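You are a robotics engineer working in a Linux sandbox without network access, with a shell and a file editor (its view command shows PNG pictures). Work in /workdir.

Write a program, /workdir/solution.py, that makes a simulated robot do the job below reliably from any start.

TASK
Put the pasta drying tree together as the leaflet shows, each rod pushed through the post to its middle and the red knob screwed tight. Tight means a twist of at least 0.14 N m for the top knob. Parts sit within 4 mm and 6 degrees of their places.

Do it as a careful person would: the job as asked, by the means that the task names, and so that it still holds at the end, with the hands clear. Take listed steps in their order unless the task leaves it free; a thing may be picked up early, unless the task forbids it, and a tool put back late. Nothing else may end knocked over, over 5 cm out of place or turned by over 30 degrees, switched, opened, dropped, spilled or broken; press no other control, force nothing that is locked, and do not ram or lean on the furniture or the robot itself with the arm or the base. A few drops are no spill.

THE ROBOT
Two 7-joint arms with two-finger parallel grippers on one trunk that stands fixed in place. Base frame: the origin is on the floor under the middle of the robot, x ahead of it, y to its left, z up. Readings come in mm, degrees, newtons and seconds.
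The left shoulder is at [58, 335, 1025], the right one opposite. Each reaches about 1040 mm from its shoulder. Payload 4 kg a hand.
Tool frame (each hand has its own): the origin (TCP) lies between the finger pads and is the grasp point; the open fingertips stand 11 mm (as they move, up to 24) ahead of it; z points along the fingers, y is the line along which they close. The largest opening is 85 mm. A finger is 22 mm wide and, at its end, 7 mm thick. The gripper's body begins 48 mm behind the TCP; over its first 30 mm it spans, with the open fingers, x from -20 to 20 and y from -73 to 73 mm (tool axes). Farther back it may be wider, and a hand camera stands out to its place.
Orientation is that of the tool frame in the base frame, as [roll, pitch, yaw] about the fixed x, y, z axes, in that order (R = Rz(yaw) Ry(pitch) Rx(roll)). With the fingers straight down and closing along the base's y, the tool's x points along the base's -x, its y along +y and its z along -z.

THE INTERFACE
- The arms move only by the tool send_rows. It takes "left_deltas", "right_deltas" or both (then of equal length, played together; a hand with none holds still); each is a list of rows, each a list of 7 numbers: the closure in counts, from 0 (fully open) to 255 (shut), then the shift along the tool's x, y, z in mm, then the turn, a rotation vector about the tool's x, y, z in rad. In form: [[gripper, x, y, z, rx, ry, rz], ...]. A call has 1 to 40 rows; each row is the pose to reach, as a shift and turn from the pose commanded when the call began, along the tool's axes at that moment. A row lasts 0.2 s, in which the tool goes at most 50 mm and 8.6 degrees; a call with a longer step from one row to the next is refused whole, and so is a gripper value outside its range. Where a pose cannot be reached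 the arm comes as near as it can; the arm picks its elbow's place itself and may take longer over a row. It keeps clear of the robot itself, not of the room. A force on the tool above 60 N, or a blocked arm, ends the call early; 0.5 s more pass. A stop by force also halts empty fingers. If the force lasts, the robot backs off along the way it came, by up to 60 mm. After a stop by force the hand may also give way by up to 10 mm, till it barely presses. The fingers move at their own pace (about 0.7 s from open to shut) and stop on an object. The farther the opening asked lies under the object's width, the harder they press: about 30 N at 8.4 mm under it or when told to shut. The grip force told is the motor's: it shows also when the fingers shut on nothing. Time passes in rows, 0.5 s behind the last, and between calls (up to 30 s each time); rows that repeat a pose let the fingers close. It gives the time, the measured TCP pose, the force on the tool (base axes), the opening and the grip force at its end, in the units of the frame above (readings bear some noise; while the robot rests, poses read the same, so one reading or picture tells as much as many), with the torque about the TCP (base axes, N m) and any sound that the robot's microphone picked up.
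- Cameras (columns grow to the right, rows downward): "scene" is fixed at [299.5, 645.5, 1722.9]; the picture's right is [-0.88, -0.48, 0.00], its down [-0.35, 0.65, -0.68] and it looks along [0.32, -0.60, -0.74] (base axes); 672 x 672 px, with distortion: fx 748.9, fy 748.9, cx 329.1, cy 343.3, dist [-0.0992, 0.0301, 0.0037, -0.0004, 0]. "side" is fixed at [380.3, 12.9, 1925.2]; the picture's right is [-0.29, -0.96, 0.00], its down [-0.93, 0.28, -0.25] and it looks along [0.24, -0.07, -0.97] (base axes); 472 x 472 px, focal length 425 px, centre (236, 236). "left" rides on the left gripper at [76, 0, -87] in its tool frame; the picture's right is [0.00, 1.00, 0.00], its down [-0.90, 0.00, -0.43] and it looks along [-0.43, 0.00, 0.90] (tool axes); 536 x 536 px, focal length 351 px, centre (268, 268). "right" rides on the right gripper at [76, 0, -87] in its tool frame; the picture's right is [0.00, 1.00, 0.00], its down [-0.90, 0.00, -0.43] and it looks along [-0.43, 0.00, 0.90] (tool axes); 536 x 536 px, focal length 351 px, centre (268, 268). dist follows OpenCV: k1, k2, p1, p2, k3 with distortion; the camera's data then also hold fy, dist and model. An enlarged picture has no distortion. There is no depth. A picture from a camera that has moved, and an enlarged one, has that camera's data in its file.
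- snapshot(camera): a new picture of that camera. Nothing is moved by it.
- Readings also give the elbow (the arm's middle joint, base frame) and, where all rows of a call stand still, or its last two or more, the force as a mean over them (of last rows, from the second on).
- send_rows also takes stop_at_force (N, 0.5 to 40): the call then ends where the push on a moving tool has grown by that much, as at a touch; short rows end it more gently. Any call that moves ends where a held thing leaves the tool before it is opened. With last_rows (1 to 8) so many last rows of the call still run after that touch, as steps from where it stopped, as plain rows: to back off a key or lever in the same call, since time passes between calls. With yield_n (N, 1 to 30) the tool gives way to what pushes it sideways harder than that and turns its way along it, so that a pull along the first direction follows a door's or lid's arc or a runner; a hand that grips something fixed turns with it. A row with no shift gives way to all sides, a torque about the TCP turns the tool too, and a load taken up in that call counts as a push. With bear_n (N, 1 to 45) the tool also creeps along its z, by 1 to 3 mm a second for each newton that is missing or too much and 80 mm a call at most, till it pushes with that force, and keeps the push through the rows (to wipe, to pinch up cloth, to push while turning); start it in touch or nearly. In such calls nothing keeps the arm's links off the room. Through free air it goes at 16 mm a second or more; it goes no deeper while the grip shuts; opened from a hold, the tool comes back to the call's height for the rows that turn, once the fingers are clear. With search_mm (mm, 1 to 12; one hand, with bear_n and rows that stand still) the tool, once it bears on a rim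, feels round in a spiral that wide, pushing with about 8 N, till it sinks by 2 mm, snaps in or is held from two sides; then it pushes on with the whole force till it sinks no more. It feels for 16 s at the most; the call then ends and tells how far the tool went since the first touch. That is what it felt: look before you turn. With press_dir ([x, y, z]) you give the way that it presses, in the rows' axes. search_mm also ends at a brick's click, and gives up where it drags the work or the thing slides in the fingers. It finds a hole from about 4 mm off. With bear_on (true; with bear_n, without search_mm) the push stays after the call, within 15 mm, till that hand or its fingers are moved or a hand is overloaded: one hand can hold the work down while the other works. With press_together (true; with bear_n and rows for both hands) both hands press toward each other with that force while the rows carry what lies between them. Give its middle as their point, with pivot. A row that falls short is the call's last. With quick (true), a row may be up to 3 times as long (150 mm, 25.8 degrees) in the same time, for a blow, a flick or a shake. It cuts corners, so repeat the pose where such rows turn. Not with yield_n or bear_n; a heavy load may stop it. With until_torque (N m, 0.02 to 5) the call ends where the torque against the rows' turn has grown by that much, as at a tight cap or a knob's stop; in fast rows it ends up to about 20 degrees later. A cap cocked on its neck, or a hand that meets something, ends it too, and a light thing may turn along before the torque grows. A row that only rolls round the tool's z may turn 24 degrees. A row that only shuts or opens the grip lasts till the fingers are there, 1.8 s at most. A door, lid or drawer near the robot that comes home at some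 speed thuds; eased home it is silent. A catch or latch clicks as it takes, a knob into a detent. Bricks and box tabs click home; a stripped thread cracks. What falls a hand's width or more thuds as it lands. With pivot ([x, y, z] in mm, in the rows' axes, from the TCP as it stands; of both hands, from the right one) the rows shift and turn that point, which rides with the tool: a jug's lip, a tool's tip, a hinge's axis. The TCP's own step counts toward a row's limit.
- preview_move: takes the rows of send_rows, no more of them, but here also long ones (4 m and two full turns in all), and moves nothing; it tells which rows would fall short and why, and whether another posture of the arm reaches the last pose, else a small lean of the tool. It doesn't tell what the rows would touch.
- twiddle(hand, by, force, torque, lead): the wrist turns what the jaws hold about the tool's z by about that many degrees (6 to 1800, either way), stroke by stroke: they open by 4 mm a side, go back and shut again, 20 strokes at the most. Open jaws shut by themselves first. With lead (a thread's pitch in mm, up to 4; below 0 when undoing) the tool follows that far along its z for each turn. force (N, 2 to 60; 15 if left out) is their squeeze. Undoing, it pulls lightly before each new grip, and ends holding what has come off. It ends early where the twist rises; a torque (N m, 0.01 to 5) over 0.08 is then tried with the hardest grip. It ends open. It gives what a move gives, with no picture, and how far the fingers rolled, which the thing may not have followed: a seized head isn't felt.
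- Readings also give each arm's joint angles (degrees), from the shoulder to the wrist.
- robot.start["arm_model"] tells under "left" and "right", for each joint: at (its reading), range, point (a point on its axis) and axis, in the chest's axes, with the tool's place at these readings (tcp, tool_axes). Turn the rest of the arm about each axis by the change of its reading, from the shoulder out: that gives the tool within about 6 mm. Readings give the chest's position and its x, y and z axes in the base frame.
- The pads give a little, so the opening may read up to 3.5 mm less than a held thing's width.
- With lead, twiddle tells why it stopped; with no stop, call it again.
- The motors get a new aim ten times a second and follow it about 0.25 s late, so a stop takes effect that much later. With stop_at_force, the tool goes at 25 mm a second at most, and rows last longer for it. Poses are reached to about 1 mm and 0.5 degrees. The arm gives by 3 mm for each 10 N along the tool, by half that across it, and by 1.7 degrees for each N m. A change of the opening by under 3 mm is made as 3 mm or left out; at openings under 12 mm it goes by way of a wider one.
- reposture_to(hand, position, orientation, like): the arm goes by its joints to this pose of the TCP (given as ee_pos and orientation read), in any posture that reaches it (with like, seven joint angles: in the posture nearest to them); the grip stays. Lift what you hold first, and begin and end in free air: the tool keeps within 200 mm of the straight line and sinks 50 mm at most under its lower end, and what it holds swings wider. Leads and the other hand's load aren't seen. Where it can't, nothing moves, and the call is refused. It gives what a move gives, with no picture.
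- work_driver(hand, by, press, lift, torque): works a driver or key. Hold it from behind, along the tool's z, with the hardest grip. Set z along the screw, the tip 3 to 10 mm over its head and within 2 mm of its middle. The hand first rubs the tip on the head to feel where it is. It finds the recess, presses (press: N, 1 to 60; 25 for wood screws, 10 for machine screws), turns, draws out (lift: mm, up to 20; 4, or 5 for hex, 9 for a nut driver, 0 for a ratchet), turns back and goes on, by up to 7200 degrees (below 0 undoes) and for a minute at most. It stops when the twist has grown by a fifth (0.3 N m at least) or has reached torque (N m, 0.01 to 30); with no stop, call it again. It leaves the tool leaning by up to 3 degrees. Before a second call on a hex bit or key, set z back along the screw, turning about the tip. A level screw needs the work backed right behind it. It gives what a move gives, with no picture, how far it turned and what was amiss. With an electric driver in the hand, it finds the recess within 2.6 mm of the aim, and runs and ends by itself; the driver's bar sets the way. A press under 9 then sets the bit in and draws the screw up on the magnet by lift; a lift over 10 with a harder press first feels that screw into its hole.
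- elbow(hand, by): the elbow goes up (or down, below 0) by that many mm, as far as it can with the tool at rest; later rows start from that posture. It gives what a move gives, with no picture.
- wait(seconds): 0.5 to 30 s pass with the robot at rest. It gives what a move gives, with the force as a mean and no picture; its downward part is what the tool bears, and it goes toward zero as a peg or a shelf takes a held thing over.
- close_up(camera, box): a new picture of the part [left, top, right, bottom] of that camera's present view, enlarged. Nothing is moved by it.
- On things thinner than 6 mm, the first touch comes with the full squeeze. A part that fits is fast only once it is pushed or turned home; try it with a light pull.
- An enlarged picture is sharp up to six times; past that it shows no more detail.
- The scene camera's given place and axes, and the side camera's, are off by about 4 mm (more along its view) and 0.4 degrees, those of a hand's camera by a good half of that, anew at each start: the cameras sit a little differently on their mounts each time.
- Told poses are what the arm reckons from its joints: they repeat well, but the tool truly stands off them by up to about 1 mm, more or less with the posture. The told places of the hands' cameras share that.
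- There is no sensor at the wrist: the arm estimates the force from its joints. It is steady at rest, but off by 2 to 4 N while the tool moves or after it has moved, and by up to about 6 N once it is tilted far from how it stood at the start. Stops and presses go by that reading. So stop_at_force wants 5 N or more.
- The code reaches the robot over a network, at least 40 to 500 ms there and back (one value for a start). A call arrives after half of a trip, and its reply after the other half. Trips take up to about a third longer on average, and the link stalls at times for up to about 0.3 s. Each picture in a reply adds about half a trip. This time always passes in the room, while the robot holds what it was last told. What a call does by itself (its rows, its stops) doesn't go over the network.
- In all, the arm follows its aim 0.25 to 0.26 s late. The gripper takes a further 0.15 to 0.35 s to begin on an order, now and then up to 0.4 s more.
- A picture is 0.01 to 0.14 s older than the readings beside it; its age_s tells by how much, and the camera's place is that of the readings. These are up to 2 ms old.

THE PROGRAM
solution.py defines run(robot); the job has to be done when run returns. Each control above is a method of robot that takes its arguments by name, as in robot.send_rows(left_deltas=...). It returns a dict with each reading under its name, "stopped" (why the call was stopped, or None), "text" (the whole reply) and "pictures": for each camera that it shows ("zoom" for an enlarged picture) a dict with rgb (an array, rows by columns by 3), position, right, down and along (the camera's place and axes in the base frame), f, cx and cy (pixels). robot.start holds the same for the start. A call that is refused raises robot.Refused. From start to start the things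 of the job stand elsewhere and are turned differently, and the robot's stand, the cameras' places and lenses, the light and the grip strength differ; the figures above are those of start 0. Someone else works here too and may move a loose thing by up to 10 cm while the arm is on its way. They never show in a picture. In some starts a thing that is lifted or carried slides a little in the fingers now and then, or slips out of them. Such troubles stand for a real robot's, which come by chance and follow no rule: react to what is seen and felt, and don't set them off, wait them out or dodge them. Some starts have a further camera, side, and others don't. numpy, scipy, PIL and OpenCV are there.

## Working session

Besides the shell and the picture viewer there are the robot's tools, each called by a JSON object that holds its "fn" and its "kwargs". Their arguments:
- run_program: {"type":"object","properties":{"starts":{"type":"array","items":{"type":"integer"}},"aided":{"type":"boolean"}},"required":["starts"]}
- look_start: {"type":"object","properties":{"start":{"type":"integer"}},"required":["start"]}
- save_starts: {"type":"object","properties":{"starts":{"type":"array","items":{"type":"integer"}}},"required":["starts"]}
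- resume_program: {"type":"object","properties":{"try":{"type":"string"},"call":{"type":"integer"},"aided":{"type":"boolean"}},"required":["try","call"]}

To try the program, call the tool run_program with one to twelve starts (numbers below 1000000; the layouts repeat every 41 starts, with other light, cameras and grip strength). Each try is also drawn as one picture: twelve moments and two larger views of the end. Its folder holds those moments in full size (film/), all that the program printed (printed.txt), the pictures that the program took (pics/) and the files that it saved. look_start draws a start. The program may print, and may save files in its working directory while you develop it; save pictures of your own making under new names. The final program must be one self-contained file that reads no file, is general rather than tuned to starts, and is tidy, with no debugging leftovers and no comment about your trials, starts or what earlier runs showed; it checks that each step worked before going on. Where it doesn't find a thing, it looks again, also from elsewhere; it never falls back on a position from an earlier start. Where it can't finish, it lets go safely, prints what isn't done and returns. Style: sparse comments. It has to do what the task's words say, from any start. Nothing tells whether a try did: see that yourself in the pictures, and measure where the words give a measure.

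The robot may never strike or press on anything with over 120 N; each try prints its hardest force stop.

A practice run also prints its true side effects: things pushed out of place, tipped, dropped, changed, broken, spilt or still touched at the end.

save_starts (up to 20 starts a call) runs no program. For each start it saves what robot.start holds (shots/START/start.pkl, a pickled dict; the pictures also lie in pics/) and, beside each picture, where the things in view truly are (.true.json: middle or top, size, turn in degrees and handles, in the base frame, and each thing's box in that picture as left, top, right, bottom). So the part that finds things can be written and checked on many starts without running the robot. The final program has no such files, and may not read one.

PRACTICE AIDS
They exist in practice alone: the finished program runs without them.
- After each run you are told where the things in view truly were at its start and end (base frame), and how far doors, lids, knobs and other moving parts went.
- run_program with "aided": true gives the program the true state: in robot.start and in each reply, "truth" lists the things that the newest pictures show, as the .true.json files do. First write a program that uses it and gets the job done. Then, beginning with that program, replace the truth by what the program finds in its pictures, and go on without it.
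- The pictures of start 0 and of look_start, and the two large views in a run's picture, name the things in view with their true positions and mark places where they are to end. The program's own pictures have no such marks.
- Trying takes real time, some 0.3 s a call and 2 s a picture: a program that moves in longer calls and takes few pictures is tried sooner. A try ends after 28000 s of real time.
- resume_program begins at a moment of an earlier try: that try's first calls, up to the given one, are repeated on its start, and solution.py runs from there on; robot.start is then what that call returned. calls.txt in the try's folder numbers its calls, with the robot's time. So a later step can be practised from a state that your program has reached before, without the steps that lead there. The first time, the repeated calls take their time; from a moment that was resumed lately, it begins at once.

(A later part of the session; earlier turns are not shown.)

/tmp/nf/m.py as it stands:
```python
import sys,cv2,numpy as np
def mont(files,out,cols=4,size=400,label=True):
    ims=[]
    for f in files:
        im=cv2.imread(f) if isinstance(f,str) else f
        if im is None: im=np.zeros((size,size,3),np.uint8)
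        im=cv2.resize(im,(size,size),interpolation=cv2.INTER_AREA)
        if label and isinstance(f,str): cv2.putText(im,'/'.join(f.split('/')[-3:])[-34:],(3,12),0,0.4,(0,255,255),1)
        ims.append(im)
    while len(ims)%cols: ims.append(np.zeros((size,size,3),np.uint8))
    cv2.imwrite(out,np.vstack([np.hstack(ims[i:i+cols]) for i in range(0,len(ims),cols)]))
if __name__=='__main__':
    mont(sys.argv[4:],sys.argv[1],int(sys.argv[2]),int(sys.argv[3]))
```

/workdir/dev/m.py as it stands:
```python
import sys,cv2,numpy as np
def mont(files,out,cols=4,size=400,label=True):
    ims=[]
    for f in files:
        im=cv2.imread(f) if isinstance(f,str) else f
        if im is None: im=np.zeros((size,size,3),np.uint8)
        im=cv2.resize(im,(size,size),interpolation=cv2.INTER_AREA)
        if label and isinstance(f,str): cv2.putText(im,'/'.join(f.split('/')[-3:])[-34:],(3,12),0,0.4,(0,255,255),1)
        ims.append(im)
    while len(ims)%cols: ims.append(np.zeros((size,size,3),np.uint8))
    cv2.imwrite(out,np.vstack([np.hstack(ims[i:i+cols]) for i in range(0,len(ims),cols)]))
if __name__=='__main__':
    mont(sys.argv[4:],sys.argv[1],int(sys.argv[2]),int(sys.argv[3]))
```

View /workdir/runs/040_start27/film.png

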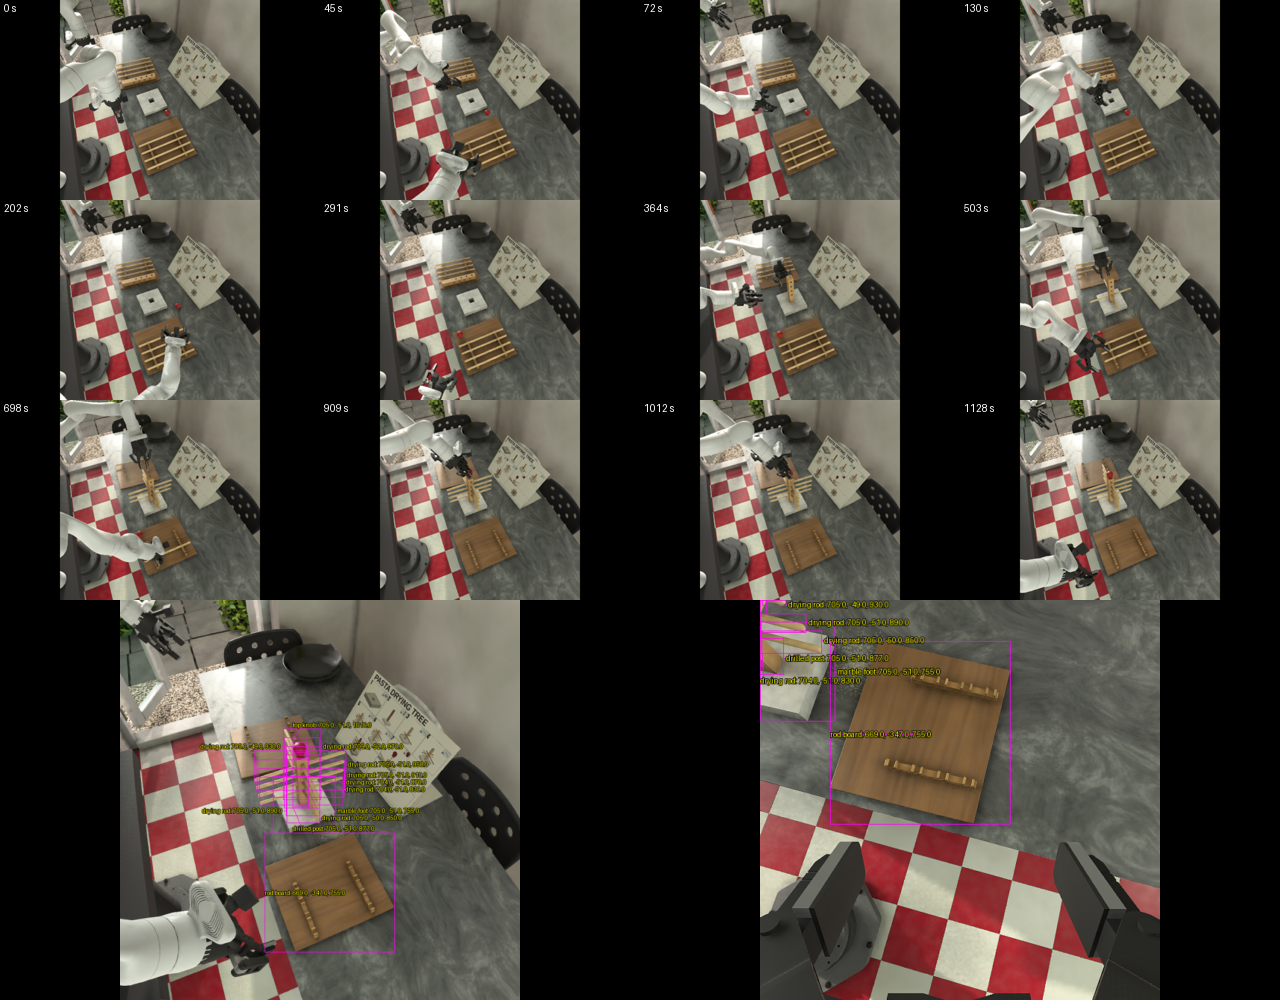

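View /workdir/runs/040_start26/film.png

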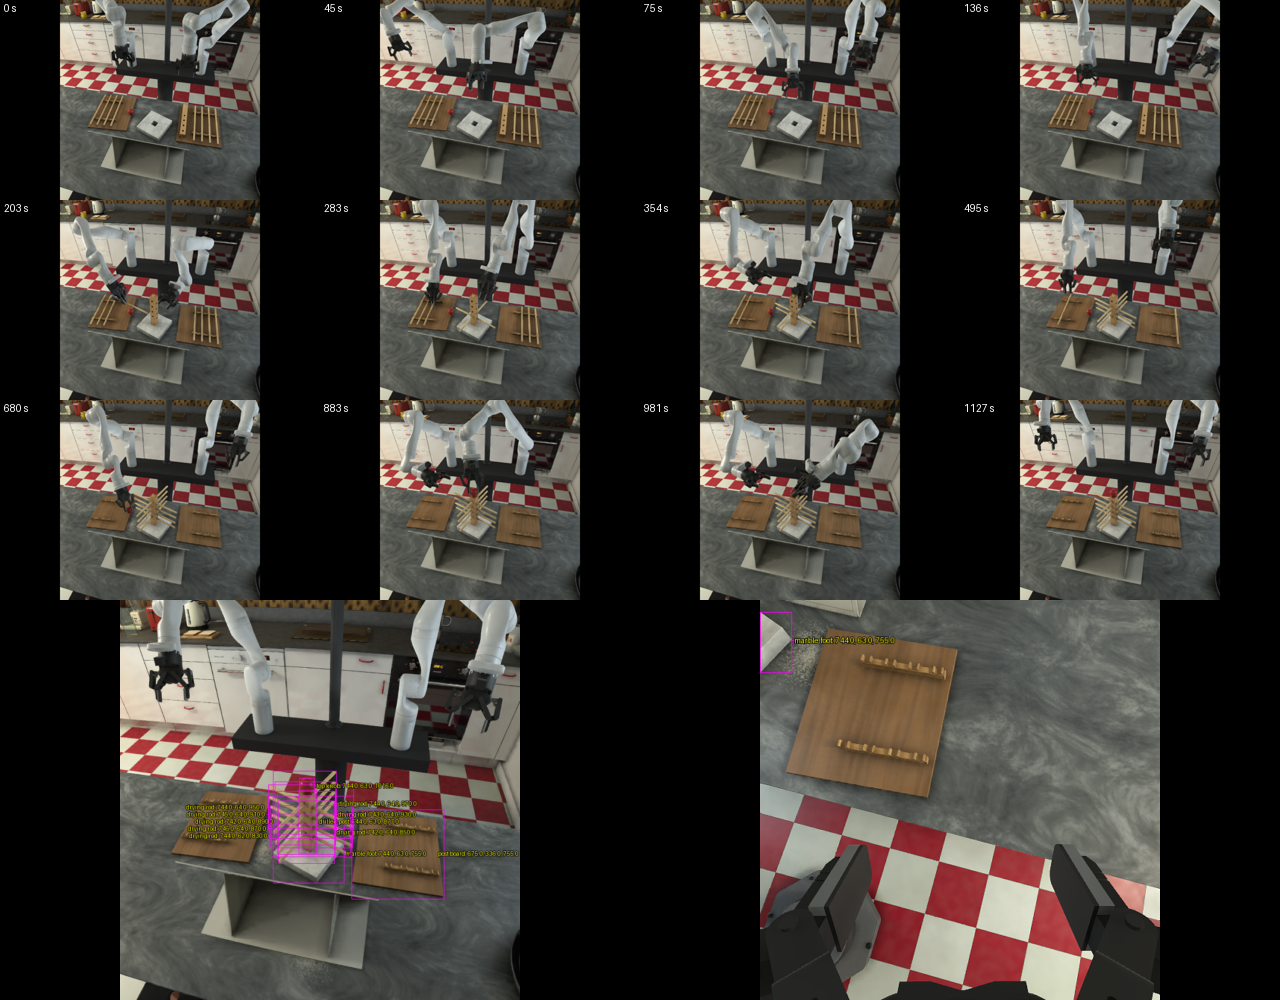

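```bash
cd /workdir && R=runs/040_start27/pics; S=runs/040_start26/pics; T=runs/040_start25/pics; python3 dev/m.py /tmp/a.png 4 380 $R/082_zoom.png $R/089_zoom.png $R/110_right.png $R/135_zoom.png $S/289_zoom.png $S/302_zoom.png $S/303_zoom.png $S/319_left.png $T/054_left.png $T/059_left.png $T/341_left.png $T/345_left.png; sed -n 66,82p runs/040_start27/calls.txt | tr '\n' ';'; echo; sed -n 292,302p runs/040_start25/calls.txt | tr '\n' ';'
```

```text
66 136.5 s close_up;67 139.8 s send_rows;68 142.6 s reposture_to;69 145.3 s reposture_to;70 145.4 s preview_move;71 146.7 s send_rows;72 146.8 s close_up;73 147.8 s send_rows;74 150.2 s send_rows;75 151.8 s send_rows;76 153.3 s send_rows;77 155.3 s send_rows;78 158.5 s reposture_to;79 161.6 s reposture_to;80 161.7 s preview_move;81 161.8 s snapshot;82 165.1 s reposture_to;
292 527.0 s send_rows;293 527.1 s close_up;294 533.6 s send_rows;295 534.8 s send_rows;296 537.0 s send_rows;297 537.1 s close_up;298 543.0 s send_rows;299 545.8 s reposture_to;300 545.9 s preview_move;301 546.0 s snapshot;302 549.6 s reposture_to;
```

View /tmp/a.png

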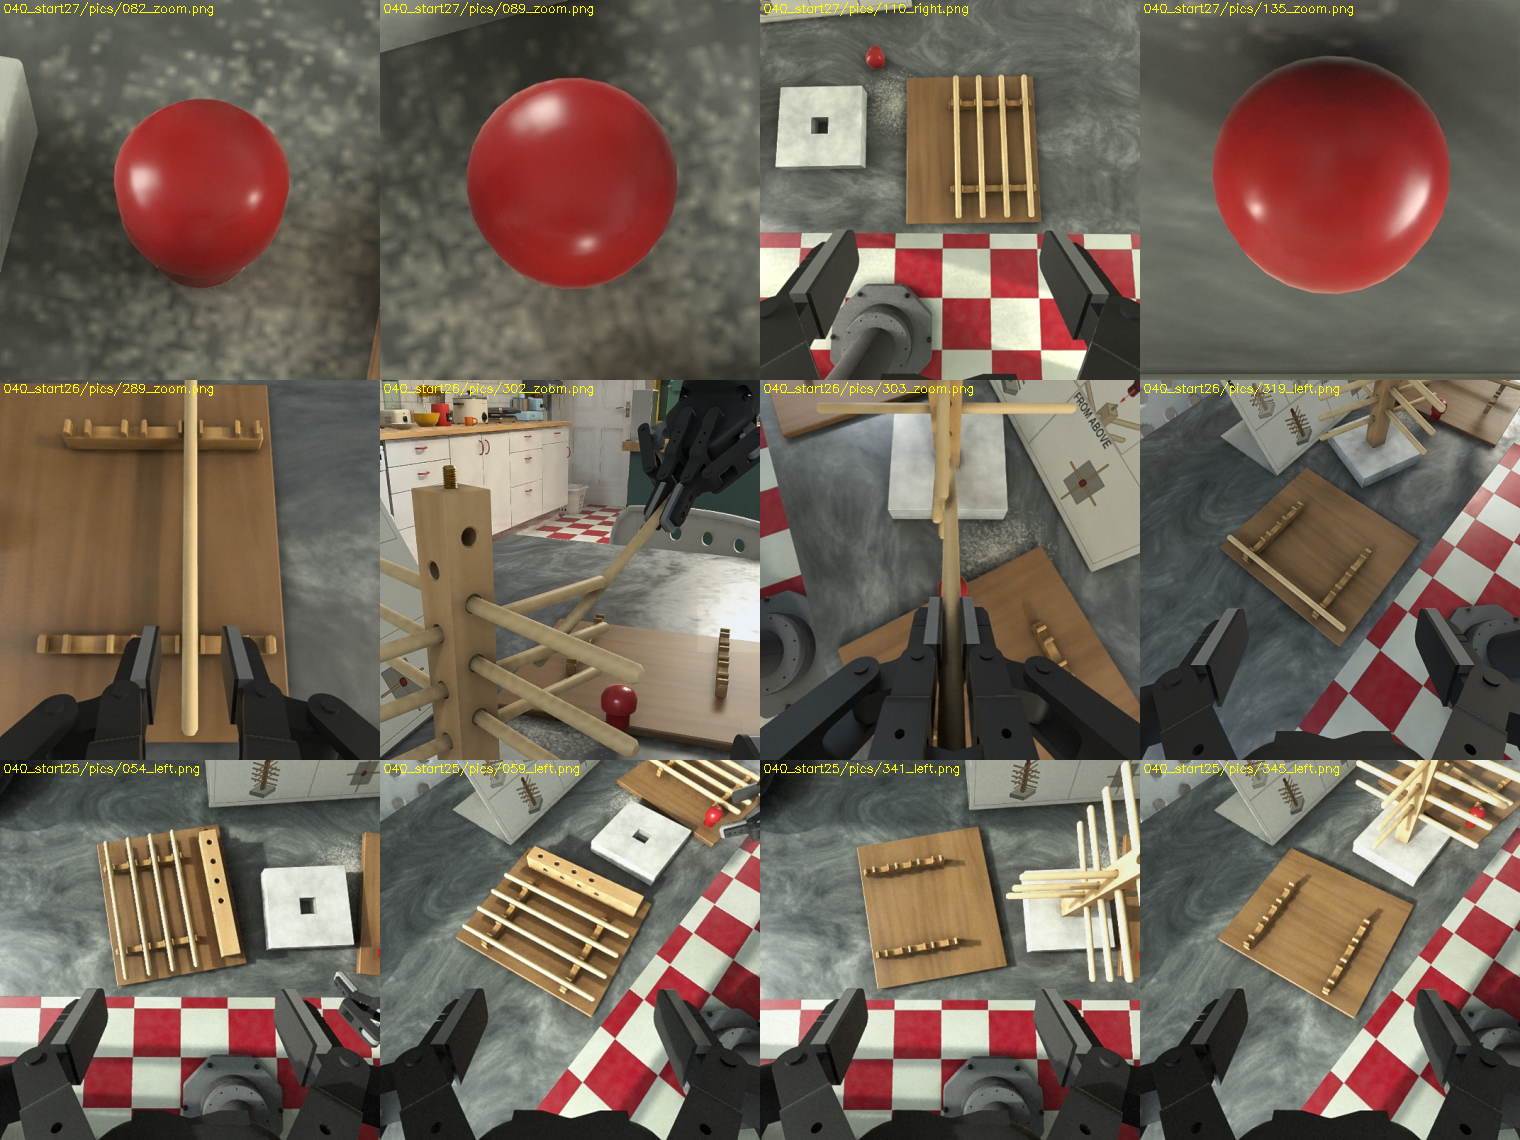

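{"fn": "run_program", "kwargs": {"starts": [28,29,30,31], "aided": false}}

```text
start 28: the program ran to its end; ended at 1134 s after 596 calls; force stops 0; side effects: none; picture: runs/041_start28/film.png
truly, at the start (base frame, mm): marble foot middle [677.0, -6.0, 755.0], turned -1.0 degrees; drilled post middle [688.0, 160.0, 766.0], turned -95.0 degrees; drying rod middle [704.0, 362.0, 769.0], turned -95.0 degrees; drying rod middle [700.0, 317.0, 769.0], turned -95.0 degrees; drying rod middle [696.0, 273.0, 769.0], turned -95.0 degrees; drying rod middle [693.0, 228.0, 769.0], turned -95.0 degrees; drying rod middle [683.0, -432.0, 769.0], turned -90.0 degrees; drying rod middle [684.0, -387.0, 769.0], turned -90.0 degrees; drying rod middle [684.0, -342.0, 769.0], turned -90.0 degrees; drying rod middle [684.0, -297.0, 769.0], turned -90.0 degrees; top knob middle [733.0, -110.0, 757.0], turned 1.0 degrees; post board middle [695.0, 258.0, 755.0], turned -95.0 degrees
truly, at the end (base frame, mm): marble foot middle [677.0, -6.0, 755.0], turned -1.0 degrees; drilled post middle [677.0, -6.0, 877.0], turned 178.0 degrees; drying rod middle [676.0, -6.0, 930.0], turned 178.0 degrees; drying rod middle [677.0, -6.0, 950.0], turned -93.0 degrees; drying rod middle [678.0, -6.0, 870.0], turned -93.0 degrees; drying rod middle [676.0, -6.0, 830.0], turned -93.0 degrees; drying rod middle [676.0, -5.0, 890.0], turned -3.0 degrees; drying rod middle [677.0, -5.0, 970.0], turned -3.0 degrees; drying rod middle [677.0, -6.0, 910.0], turned -92.0 degrees; drying rod middle [677.0, -5.0, 850.0], turned -3.0 degrees; top knob middle [677.0, -6.0, 1016.0], turned 58.0 degrees; rod board middle [684.0, -327.0, 755.0], turned -90.0 degrees
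The tree is put together.

start 29: the program ran to its end; ended at 940 s after 534 calls; force stops 0; side effects: none; picture: runs/041_start29/film.png
truly, at the start (base frame, mm): marble foot middle [744.0, 52.0, 755.0], turned -162.0 degrees; drilled post middle [684.0, 246.0, 766.0], turned -86.0 degrees; drying rod middle [669.0, 448.0, 769.0], turned -86.0 degrees; drying rod middle [672.0, 404.0, 769.0], turned -86.0 degrees; drying rod middle [676.0, 359.0, 769.0], turned -86.0 degrees; drying rod middle [679.0, 314.0, 769.0], turned -86.0 degrees; drying rod middle [698.0, -329.0, 769.0], turned -92.0 degrees; drying rod middle [700.0, -284.0, 769.0], turned -92.0 degrees; drying rod middle [701.0, -239.0, 769.0], turned -92.0 degrees; drying rod middle [703.0, -194.0, 769.0], turned -92.0 degrees; top knob middle [613.0, -98.0, 770.0], turned 171.0 degrees; post board middle [677.0, 344.0, 755.0], turned -86.0 degrees; rod board middle [702.0, -224.0, 755.0], turned -92.0 degrees
truly, at the end (base frame, mm): marble foot middle [744.0, 49.0, 755.0], turned -170.0 degrees; drilled post middle [743.0, 49.0, 877.0], turned -170.0 degrees; drying rod middle [743.0, 51.0, 930.0], turned -169.0 degrees; drying rod middle [743.0, 50.0, 970.0], turned -170.0 degrees; drying rod middle [743.0, 51.0, 890.0], turned -170.0 degrees; drying rod middle [743.0, 51.0, 850.0], turned -170.0 degrees; drying rod middle [743.0, 49.0, 950.0], turned -79.0 degrees; drying rod middle [744.0, 49.0, 910.0], turned -79.0 degrees; drying rod middle [744.0, 49.0, 870.0], turned -79.0 degrees; drying rod middle [744.0, 49.0, 830.0], turned -79.0 degrees; top knob middle [743.0, 49.0, 1016.0], turned 162.0 degrees; post board middle [677.0, 343.0, 755.0], turned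 -86.0 degrees
The tree is put together.

start 30: the program ran to its end; ended at 1036 s after 619 calls; force stops 0; side effects: none; picture: runs/041_start30/film.png
truly, at the start (base frame, mm): marble foot middle [684.0, -9.0, 755.0], turned 172.0 degrees; drilled post middle [700.0, 182.0, 766.0], turned -84.0 degrees; drying rod middle [678.0, 383.0, 769.0], turned -84.0 degrees; drying rod middle [683.0, 339.0, 769.0], turned -84.0 degrees; drying rod middle [687.0, 294.0, 769.0], turned -84.0 degrees; drying rod middle [692.0, 249.0, 769.0], turned -84.0 degrees; drying rod middle [686.0, -425.0, 769.0], turned -94.0 degrees; drying rod middle [689.0, -380.0, 769.0], turned -94.0 degrees; drying rod middle [693.0, -335.0, 769.0], turned -94.0 degrees; drying rod middle [696.0, -290.0, 769.0], turned -94.0 degrees; top knob middle [653.0, -196.0, 770.0], turned 53.0 degrees; post board middle [689.0, 279.0, 755.0], turned -84.0 degrees; rod board middle [694.0, -320.0, 755.0], turned -94.0 degrees
truly, at the end (base frame, mm): marble foot middle [684.0, -9.0, 755.0], turned 172.0 degrees; drilled post middle [684.0, -9.0, 877.0], turned 171.0 degrees; drying rod middle [685.0, -9.0, 950.0], turned -99.0 degrees; drying rod middle [686.0, -9.0, 910.0], turned -99.0 degrees; drying rod middle [683.0, -9.0, 870.0], turned -99.0 degrees; drying rod middle [684.0, -9.0, 830.0], turned -99.0 degrees; drying rod middle [684.0, -9.0, 970.0], turned -8.0 degrees; drying rod middle [685.0, -8.0, 930.0], turned -8.0 degrees; drying rod middle [684.0, -10.0, 890.0], turned -8.0 degrees; drying rod middle [684.0, -9.0, 850.0], turned -9.0 degrees; top knob middle [684.0, -9.0, 1016.0], turned 51.0 degrees; rod board middle [694.0, -321.0, 755.0], turned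 -94.0 degrees; post board middle [689.0, 279.0, 755.0], turned -84.0 degrees
screw the knob on: the knob isn't where it was
The tree is put together.

start 31: the program ran to its end; ended at 1187 s after 575 calls; force stops 0; side effects: none; picture: runs/041_start31/film.png
truly, at the start (base frame, mm): marble foot middle [687.0, -74.0, 755.0], turned -164.0 degrees; drilled post middle [672.0, 103.0, 766.0], turned -92.0 degrees; drying rod middle [679.0, 306.0, 769.0], turned -92.0 degrees; drying rod middle [677.0, 261.0, 769.0], turned -92.0 degrees; drying rod middle [675.0, 216.0, 769.0], turned -92.0 degrees; drying rod middle [673.0, 171.0, 769.0], turned -92.0 degrees; drying rod middle [669.0, -479.0, 769.0], turned -91.0 degrees; drying rod middle [670.0, -434.0, 769.0], turned -91.0 degrees; drying rod middle [670.0, -389.0, 769.0], turned -91.0 degrees; drying rod middle [671.0, -344.0, 769.0], turned -91.0 degrees; top knob middle [671.0, -228.0, 760.0], turned 161.0 degrees; rod board middle [670.0, -374.0, 755.0], turned -91.0 degrees; post board middle [675.0, 201.0, 755.0], turned -92.0 degrees
truly, at the end (base frame, mm): marble foot middle [687.0, -74.0, 755.0], turned -164.0 degrees; drilled post middle [687.0, -74.0, 877.0], turned -165.0 degrees; drying rod middle [687.0, -74.0, 970.0], turned -166.0 degrees; drying rod middle [687.0, -74.0, 930.0], turned -166.0 degrees; drying rod middle [687.0, -74.0, 890.0], turned -166.0 degrees; drying rod middle [687.0, -73.0, 850.0], turned -166.0 degrees; drying rod middle [687.0, -74.0, 870.0], turned -76.0 degrees; drying rod middle [689.0, -74.0, 950.0], turned 105.0 degrees; drying rod middle [687.0, -74.0, 910.0], turned -75.0 degrees; drying rod middle [686.0, -75.0,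 830.0], turned -76.0 degrees; top knob middle [687.0, -74.0, 1016.0], turned 146.0 degrees; rod board middle [670.0, -375.0, 755.0], turned -91.0 degrees
fit rod 5: the rod isn't where it should be
fit rod 7: the rod slipped out of the right hand
The tree is put together.
```

```bash
cd /workdir && cmp solution.py dev/clean_040.py && echo same; for s in 29 30 31; do echo == $s; ls runs/041_start$s/pics | grep -v json | sed 's/.png//; s/_zoom//' | tr '\n' ' '; echo; grep snapshot runs/041_start$s/calls.txt | tr '\n' ';'; echo; done; tail -75 runs/041_start29/calls.txt | tr '\n' ';'
```

```text
same
== 29
000_left 000_right 000_scene 000_side 005_left 010_left 015_right 020_right 024 029 032 036 044 047 052_left 057_left 062_right 067_right 071 076 080 087 097 098 100 101 107 114 127 128 131 136 145 160 161 164 169 174 186 187 191 195 203 217 218 221 226 231 243 244 247 252 259 270 271 274 279 284 296 297 300 304 311 322 323 327 331 343 353 354 356 357 363 366 389 408 426 444 462 472 477 481 483 485 487 489 491 493 495 497 499 503 505 507 509 512 514 516 518 520 525 528 533 536 570 573 576 579 
4 10.0 s snapshot;8 16.0 s snapshot;12 25.9 s snapshot;16 31.9 s snapshot;42 77.4 s snapshot;46 86.0 s snapshot;50 92.7 s snapshot;54 99.3 s snapshot;
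== 30
000_left 000_right 000_scene 000_side 005_left 010_left 015_right 020_right 024 029 032 036 045 048 053_left 057_left 062_right 067_right 072 077 082 088 100 101 104 105 111 121 137 138 141 146 152 167 168 171 176 181 195 196 199 204 210 223 224 227 232 237 249 250 253 258 265 279 280 283 288 293 305 306 309 313 320 331 332 336 340 345 350_left 355_left 359_right 362_right 366 378 387 395 407 408 410 411 417 423 442 460 478 495 513 523 528 532 534 536 538 540 542 544 546 548 550 555 557 559 561 563 565 567 569 571 573 577 579 581 583 585 587 589 591 593 595 599 601 603 605 607 610 612 614 616 618 622 624 626 631 634 639 642 657 660 663 666 
4 9.5 s snapshot;8 15.5 s snapshot;12 25.3 s snapshot;16 31.3 s snapshot;43 75.9 s snapshot;46 80.4 s snapshot;50 87.4 s snapshot;54 95.9 s snapshot;310 563.4 s snapshot;314 572.0 s snapshot;318 576.8 s snapshot;321 580.9 s snapshot;
== 31
000_left 000_right 000_scene 000_side 005_left 010_left 016_right 021_right 025 030 033 037 046 050 055_left 060_left 065_right 070_right 075 080 085 091 102 103 105 106 112 119 135 136 139 144 151 166 167 171 176 182 195 196 200 204 210 222 223 226 231 236 249 250 261_left 265_left 271_right 274_right 277 282 291 292 296 300 308 321 322 325 330 335 347_left 351_left 356_right 359_right 362 367 376 377 380 385 391 404 405 408 412 419 434 435 437 438 443 448 466 484 502 520 538 547 552 557 559 561 563 565 567 569 571 573 575 579 581 583 585 587 589 591 593 595 597 601 603 608 611 618 621 
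4 10.4 s snapshot;8 17.5 s snapshot;12 28.0 s snapshot;16 34.9 s snapshot;43 88.8 s snapshot;47 96.5 s snapshot;51 104.8 s snapshot;55 114.7 s snapshot;224 466.7 s snapshot;228 474.5 s snapshot;233 483.2 s snapshot;236 489.2 s snapshot;304 628.8 s snapshot;308 636.5 s snapshot;313 645.2 s snapshot;316 651.2 s snapshot;
460 852.0 s send_rows;461 852.0 s close_up;462 853.2 s send_rows;463 853.3 s close_up;464 854.5 s send_rows;465 854.6 s close_up;466 855.8 s send_rows;467 855.9 s close_up;468 857.8 s send_rows;469 857.9 s close_up;470 859.9 s send_rows;471 859.9 s close_up;472 862.0 s send_rows;473 863.2 s send_rows;474 864.9 s reposture_to;475 865.0 s preview_move;476 865.1 s close_up;477 865.5 s preview_move;478 866.5 s send_rows;479 866.5 s close_up;480 871.2 s reposture_to;481 875.3 s reposture_to;482 877.3 s reposture_to;483 877.3 s preview_move;484 877.4 s close_up;485 877.9 s preview_move;486 879.6 s send_rows;487 879.7 s close_up;488 882.0 s send_rows;489 885.3 s reposture_to;490 888.4 s reposture_to;491 891.6 s reposture_to;492 891.7 s preview_move;493 892.6 s send_rows;494 895.0 s send_rows;495 896.4 s send_rows;496 897.1 s send_rows;497 898.1 s send_rows;498 899.4 s send_rows;499 901.4 s send_rows;500 901.8 s preview_move;501 902.7 s send_rows;502 903.7 s send_rows;503 906.0 s send_rows;504 907.4 s send_rows;505 908.2 s send_rows;506 909.1 s send_rows;507 910.3 s send_rows;508 912.2 s send_rows;509 912.6 s preview_move;510 913.6 s send_rows;511 914.5 s send_rows;512 917.1 s send_rows;513 918.4 s send_rows;514 919.3 s send_rows;515 920.3 s send_rows;516 921.5 s send_rows;517 923.4 s send_rows;518 923.5 s preview_move;519 924.5 s send_rows;520 924.5 s close_up;521 925.0 s preview_move;522 926.1 s send_rows;523 926.2 s close_up;524 926.7 s preview_move;525 928.0 s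 send_rows;526 928.1 s close_up;527 928.6 s preview_move;528 929.6 s send_rows;529 929.6 s close_up;530 933.7 s reposture_to;531 933.8 s preview_move;532 937.1 s reposture_to;533 940.4 s reposture_to;534 940.4 s preview_move;
```

View /workdir/runs/041_start29/film.png

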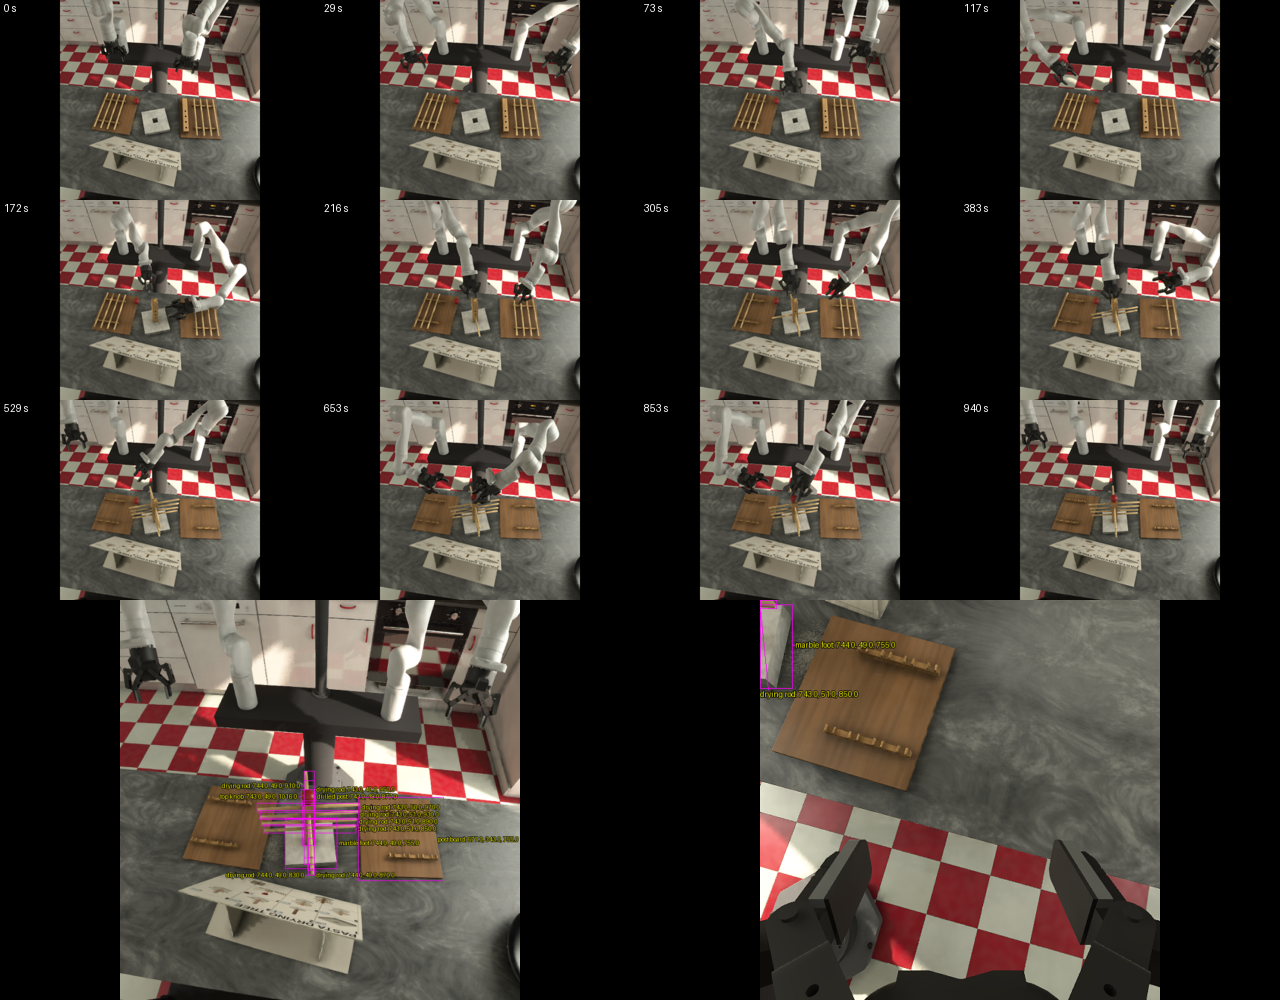

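View /workdir/runs/041_start31/film.png

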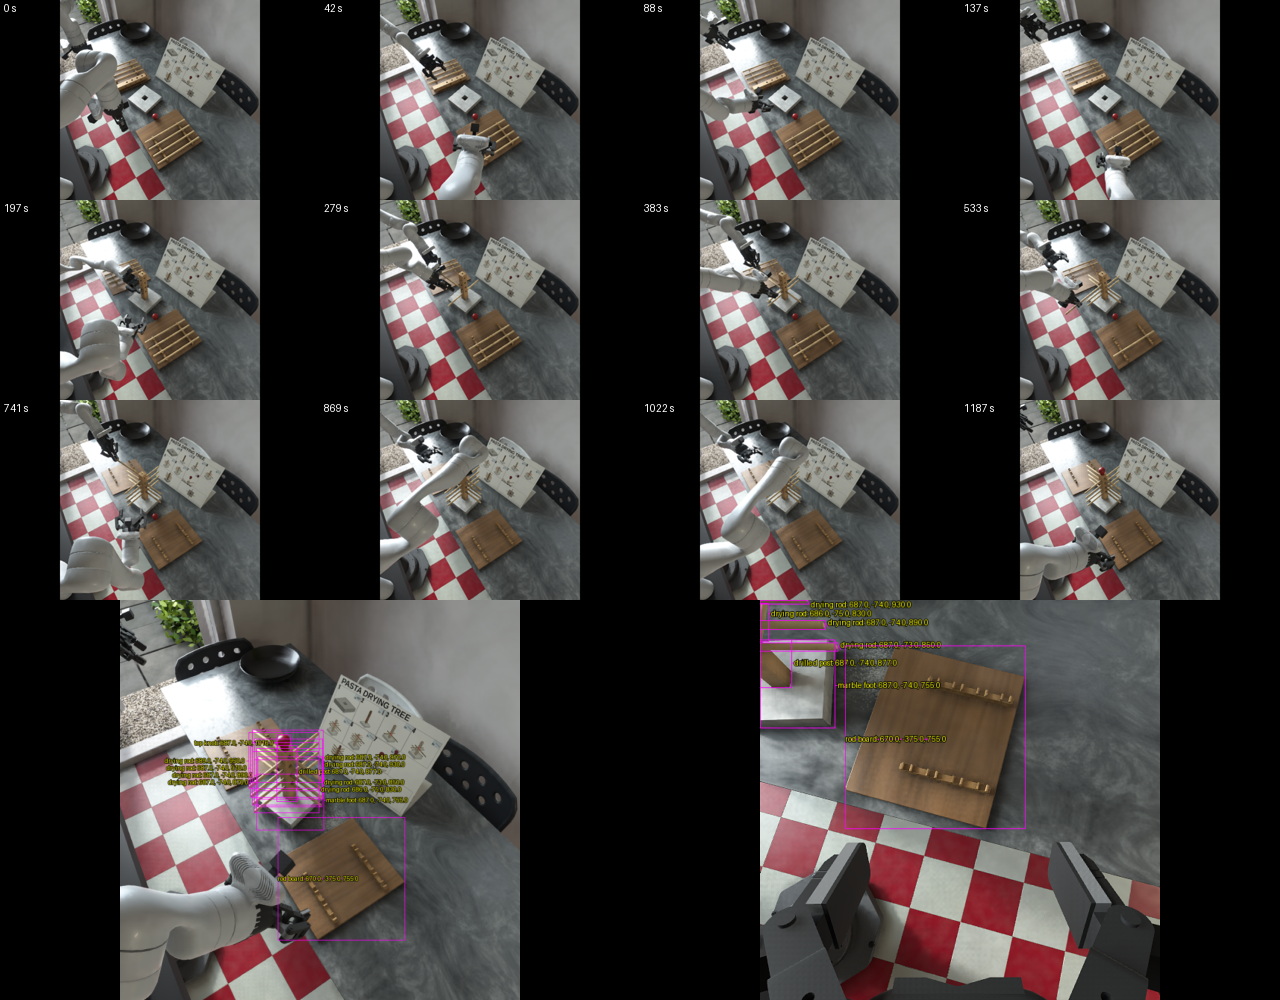

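{"fn": "run_program", "kwargs": {"starts": [32,33,34,35], "aided": false}}

```text
start 32: the program ran to its end; ended at 1083 s after 611 calls; force stops 0; side effects: none; picture: runs/042_start32/film.png
truly, at the start (base frame, mm): marble foot middle [682.0, -71.0, 755.0], turned 1.0 degrees; drilled post middle [675.0, 103.0, 766.0], turned -93.0 degrees; drying rod middle [684.0, 306.0, 769.0], turned -93.0 degrees; drying rod middle [682.0, 261.0, 769.0], turned -93.0 degrees; drying rod middle [680.0, 216.0, 769.0], turned -93.0 degrees; drying rod middle [677.0, 171.0, 769.0], turned -93.0 degrees; drying rod middle [698.0, -470.0, 769.0], turned -82.0 degrees; drying rod middle [692.0, -425.0, 769.0], turned -82.0 degrees; drying rod middle [686.0, -381.0, 769.0], turned -82.0 degrees; drying rod middle [679.0, -336.0, 769.0], turned -82.0 degrees; top knob middle [566.0, -264.0, 770.0], turned 51.0 degrees; post board middle [679.0, 201.0, 755.0], turned -93.0 degrees; rod board middle [683.0, -366.0, 755.0], turned -82.0 degrees
truly, at the end (base frame, mm): marble foot middle [682.0, -71.0, 755.0], turned 1.0 degrees; drilled post middle [682.0, -71.0, 877.0], turned -179.0 degrees; drying rod middle [681.0, -70.0, 970.0], turned -180.0 degrees; drying rod middle [682.0, -71.0, 930.0], turned -179.0 degrees; drying rod middle [682.0, -70.0, 890.0], turned -179.0 degrees; drying rod middle [682.0, -70.0, 850.0], turned -179.0 degrees; drying rod middle [681.0, -71.0, 830.0], turned -89.0 degrees; drying rod middle [682.0, -71.0, 870.0], turned -89.0 degrees; drying rod middle [681.0, -71.0, 950.0], turned -89.0 degrees; drying rod middle [682.0, -71.0, 910.0], turned -89.0 degrees; top knob middle [682.0, -71.0, 1016.0], turned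 50.0 degrees; rod board middle [683.0, -366.0, 755.0], turned -82.0 degrees
The tree is put together.

start 33: the program ran to its end; ended at 1398 s after 826 calls; force stops 0; side effects: none; picture: runs/042_start33/film.png
truly, at the start (base frame, mm): marble foot middle [744.0, -55.0, 755.0], turned -12.0 degrees; drilled post middle [681.0, 144.0, 766.0], turned -89.0 degrees; drying rod middle [677.0, 347.0, 769.0], turned -89.0 degrees; drying rod middle [678.0, 302.0, 769.0], turned -89.0 degrees; drying rod middle [678.0, 257.0, 769.0], turned -89.0 degrees; drying rod middle [679.0, 212.0, 769.0], turned -89.0 degrees; drying rod middle [691.0, -452.0, 769.0], turned -85.0 degrees; drying rod middle [687.0, -408.0, 769.0], turned -85.0 degrees; drying rod middle [683.0, -363.0, 769.0], turned -85.0 degrees; drying rod middle [679.0, -318.0, 769.0], turned -85.0 degrees; top knob middle [714.0, -154.0, 761.0], turned 10.0 degrees; rod board middle [682.0, -348.0, 755.0], turned -85.0 degrees; post board middle [679.0, 242.0, 755.0], turned -89.0 degrees
truly, at the end (base frame, mm): marble foot middle [744.0, -55.0, 755.0], turned -12.0 degrees; drilled post middle [744.0, -55.0, 877.0], turned -103.0 degrees; drying rod middle [743.0, -55.0, 970.0], turned -104.0 degrees; drying rod middle [742.0, -55.0, 930.0], turned -104.0 degrees; drying rod middle [742.0, -55.0, 890.0], turned -103.0 degrees; drying rod middle [743.0, -55.0, 850.0], turned -103.0 degrees; drying rod middle [743.0, -57.0, 830.0], turned -13.0 degrees; drying rod middle [743.0, -57.0, 870.0], turned -13.0 degrees; drying rod middle [743.0, -57.0, 910.0], turned -13.0 degrees; drying rod middle [744.0, -55.0, 950.0], turned -13.0 degrees; top knob middle [744.0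, -55.0, 1016.0], turned -31.0 degrees; rod board middle [682.0, -347.0, 755.0], turned -85.0 degrees
screw the knob on: the knob isn't on the stud
screw the knob on: the knob isn't on the stud
The tree is put together.

start 34: the program ran to its end; ended at 952 s after 560 calls; force stops 0; side effects: none; picture: runs/042_start34/film.png
truly, at the start (base frame, mm): marble foot middle [676.0, -146.0, 755.0], turned 27.0 degrees; drilled post middle [696.0, 26.0, 766.0], turned -92.0 degrees; drying rod middle [700.0, 229.0, 769.0], turned -92.0 degrees; drying rod middle [699.0, 184.0, 769.0], turned -92.0 degrees; drying rod middle [698.0, 139.0, 769.0], turned -92.0 degrees; drying rod middle [696.0, 94.0, 769.0], turned -92.0 degrees; drying rod middle [710.0, -560.0, 769.0], turned -87.0 degrees; drying rod middle [708.0, -515.0, 769.0], turned -87.0 degrees; drying rod middle [706.0, -470.0, 769.0], turned -87.0 degrees; drying rod middle [704.0, -425.0, 769.0], turned -87.0 degrees; top knob middle [617.0, -352.0, 770.0], turned 112.0 degrees; rod board middle [705.0, -455.0, 755.0], turned -87.0 degrees
truly, at the end (base frame, mm): marble foot middle [676.0, -146.0, 755.0], turned 27.0 degrees; drilled post middle [676.0, -146.0, 877.0], turned -154.0 degrees; drying rod middle [675.0, -146.0, 970.0], turned -155.0 degrees; drying rod middle [676.0, -148.0, 930.0], turned -155.0 degrees; drying rod middle [676.0, -147.0, 890.0], turned -155.0 degrees; drying rod middle [675.0, -146.0, 850.0], turned -155.0 degrees; drying rod middle [675.0, -146.0, 870.0], turned -64.0 degrees; drying rod middle [675.0, -147.0, 830.0], turned -64.0 degrees; drying rod middle [677.0, -146.0, 950.0], turned -63.0 degrees; drying rod middle [675.0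, -147.0, 910.0], turned -63.0 degrees; top knob middle [676.0, -146.0, 1016.0], turned 111.0 degrees; rod board middle [705.0, -455.0, 755.0], turned -87.0 degrees
The tree is put together.

start 35: the program ran to its end; ended at 954 s after 554 calls; force stops 0; side effects: none; picture: runs/042_start35/film.png
truly, at the start (base frame, mm): marble foot middle [734.0, -85.0, 755.0], turned -117.0 degrees; drilled post middle [739.0, 72.0, 766.0], turned -90.0 degrees; drying rod middle [738.0, 275.0, 769.0], turned -90.0 degrees; drying rod middle [738.0, 230.0, 769.0], turned -90.0 degrees; drying rod middle [738.0, 185.0, 769.0], turned -90.0 degrees; drying rod middle [738.0, 140.0, 769.0], turned -90.0 degrees; drying rod middle [723.0, -473.0, 769.0], turned -99.0 degrees; drying rod middle [730.0, -428.0, 769.0], turned -99.0 degrees; drying rod middle [737.0, -384.0, 769.0], turned -99.0 degrees; drying rod middle [744.0, -339.0, 769.0], turned -99.0 degrees; top knob middle [701.0, -244.0, 770.0], turned 10.0 degrees; rod board middle [739.0, -369.0, 755.0], turned -99.0 degrees; post board middle [738.0, 170.0, 755.0], turned -90.0 degrees
truly, at the end (base frame, mm): marble foot middle [734.0, -85.0, 755.0], turned -117.0 degrees; drilled post middle [735.0, -85.0, 877.0], turned -118.0 degrees; drying rod middle [735.0, -85.0, 970.0], turned -118.0 degrees; drying rod middle [733.0, -84.0, 930.0], turned -118.0 degrees; drying rod middle [732.0, -84.0, 890.0], turned -119.0 degrees; drying rod middle [735.0, -85.0, 850.0], turned -119.0 degrees; drying rod middle [734.0, -85.0, 950.0], turned -27.0 degrees; drying rod middle [734.0, -85.0, 910.0], turned -28.0 degrees; drying rod middle [735.0, -84.0, 870.0], turned -29.0 degrees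; drying rod middle [735.0, -84.0, 830.0], turned -29.0 degrees; top knob middle [735.0, -85.0, 1016.0], turned 9.0 degrees; rod board middle [739.0, -369.0, 755.0], turned -99.0 degrees
The tree is put together.
```

```bash
cd /workdir && cmp solution.py dev/clean_040.py && echo same; s=33; ls runs/042_start$s/pics | grep -v json | sed 's/.png//; s/_zoom//' | tr '\n' ' '; echo; grep snapshot runs/042_start$s/calls.txt | tr '\n' ';'
```

```text
same
000_left 000_right 000_scene 000_side 005_left 010_left 015_right 020_right 024 029 032 036 045 049 054_left 059_left 064_right 069_right 073 078 082 091 106_left 110_left 120_right 123_right 128 135 143 149 162 163 165 166 172 178 190 191 194 199 206 219 220 224 228 234 244 245 249 253 258 270 271 274 279 285 296 297 300 304 309 321 322 325 330 337 348 349 352 356 361 373 374 377 381 389 407 408 410 411 417 421 440 445 450 455 460 470 475 480 486 491 496 501 507 512 517 522 527 533 538 543 548 553 558 560 562 564 566 568 570 572 574 579 581 583 585 587 589 591 593 595 597 601 603 605 607 609 611 613 616 618 620 624 626 628 630 632 634 636 638 640 642 646 648 650 652 654 656 658 660 662 664 668 671 673 675 677 679 681 683 685 687 695_left 699_left 704_right 709_right 713 718 721 726 730 736 757 759 761 763 765 767 769 771 773 778_left 782_left 788_right 792_right 796 801 804 809 813 819 840 842 844 846 848 850 852 854 863 866 871 874 877 
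4 10.0 s snapshot;8 16.3 s snapshot;12 25.9 s snapshot;16 32.2 s snapshot;43 80.4 s snapshot;47 87.0 s snapshot;51 94.6 s snapshot;55 103.5 s snapshot;85 195.8 s snapshot;89 202.6 s snapshot;97 217.8 s snapshot;100 222.7 s snapshot;644 1095.7 s snapshot;648 1102.6 s snapshot;653 1112.2 s snapshot;657 1121.0 s snapshot;725 1232.5 s snapshot;729 1239.1 s snapshot;734 1246.5 s snapshot;738 1253.4 s snapshot;
```

View /workdir/runs/042_start33/film.png

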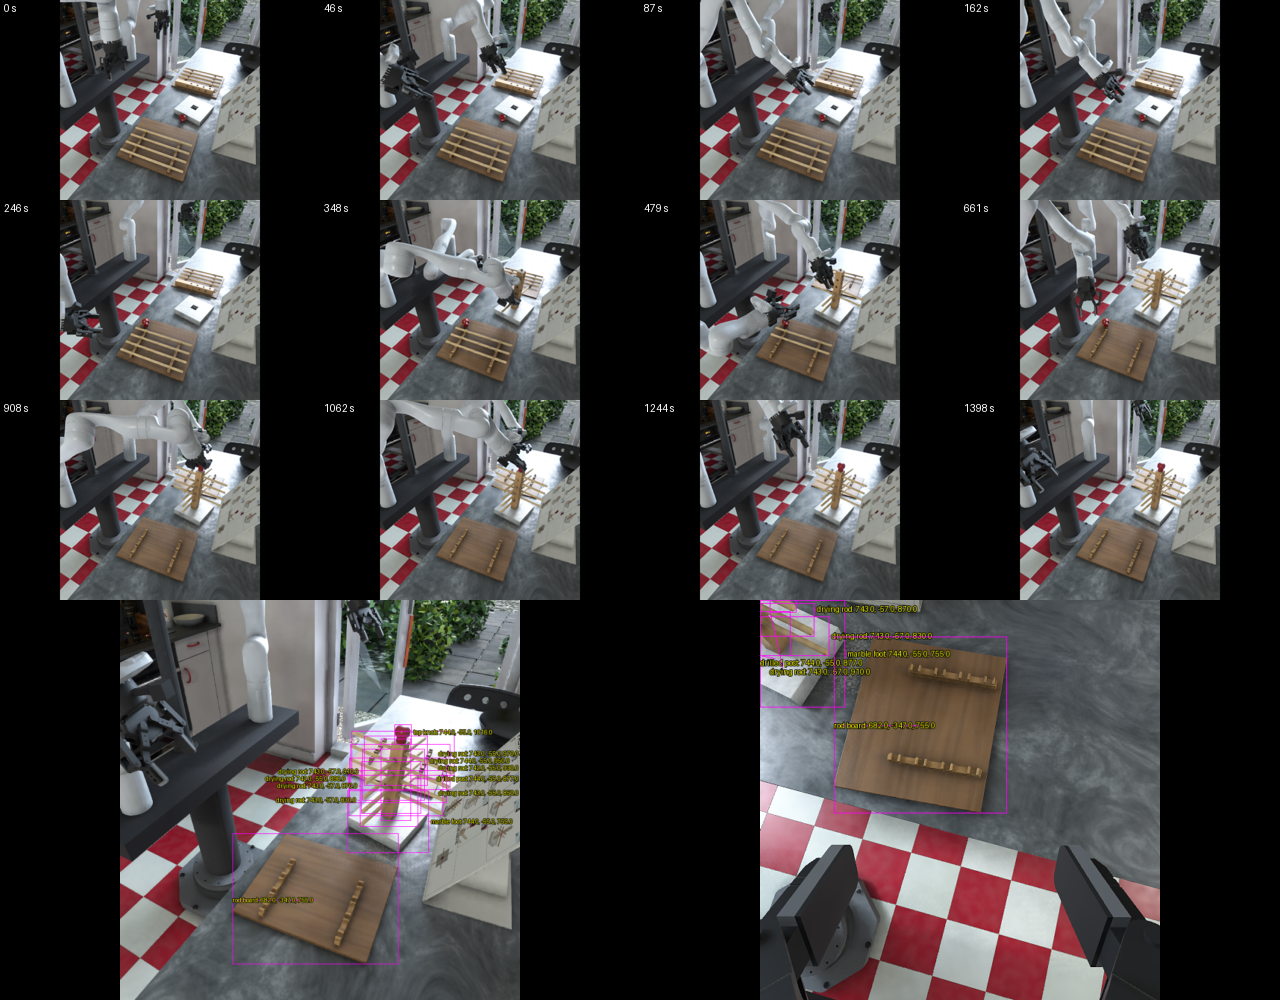

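```bash
cd /workdir && R=runs/042_start33/pics; python3 dev/m.py /tmp/a.png 4 380 $R/421_zoom.png $R/440_zoom.png $R/445_zoom.png $R/450_zoom.png $R/558_zoom.png $R/668_zoom.png $R/685_zoom.png $R/687_zoom.png $R/736_zoom.png $R/773_zoom.png $R/819_zoom.png $R/854_zoom.png; sed -n 630,644p runs/042_start33/calls.txt | tr '\n' ';'; echo; sed -n 712,725p runs/042_start33/calls.txt | tr '\n' ';'
```

```text
630 1069.5 s close_up;631 1070.8 s send_rows;632 1070.9 s close_up;633 1073.1 s send_rows;634 1073.2 s close_up;635 1075.3 s send_rows;636 1075.4 s close_up;637 1077.6 s send_rows;638 1082.4 s reposture_to;639 1086.8 s reposture_to;640 1086.9 s preview_move;641 1091.3 s reposture_to;642 1095.5 s reposture_to;643 1095.6 s preview_move;644 1095.7 s snapshot;
712 1215.0 s close_up;713 1216.4 s send_rows;714 1216.5 s close_up;715 1217.8 s send_rows;716 1217.9 s close_up;717 1219.2 s send_rows;718 1219.3 s close_up;719 1221.4 s send_rows;720 1221.5 s close_up;721 1223.7 s send_rows;722 1228.0 s reposture_to;723 1232.2 s reposture_to;724 1232.3 s preview_move;725 1232.5 s snapshot;
```

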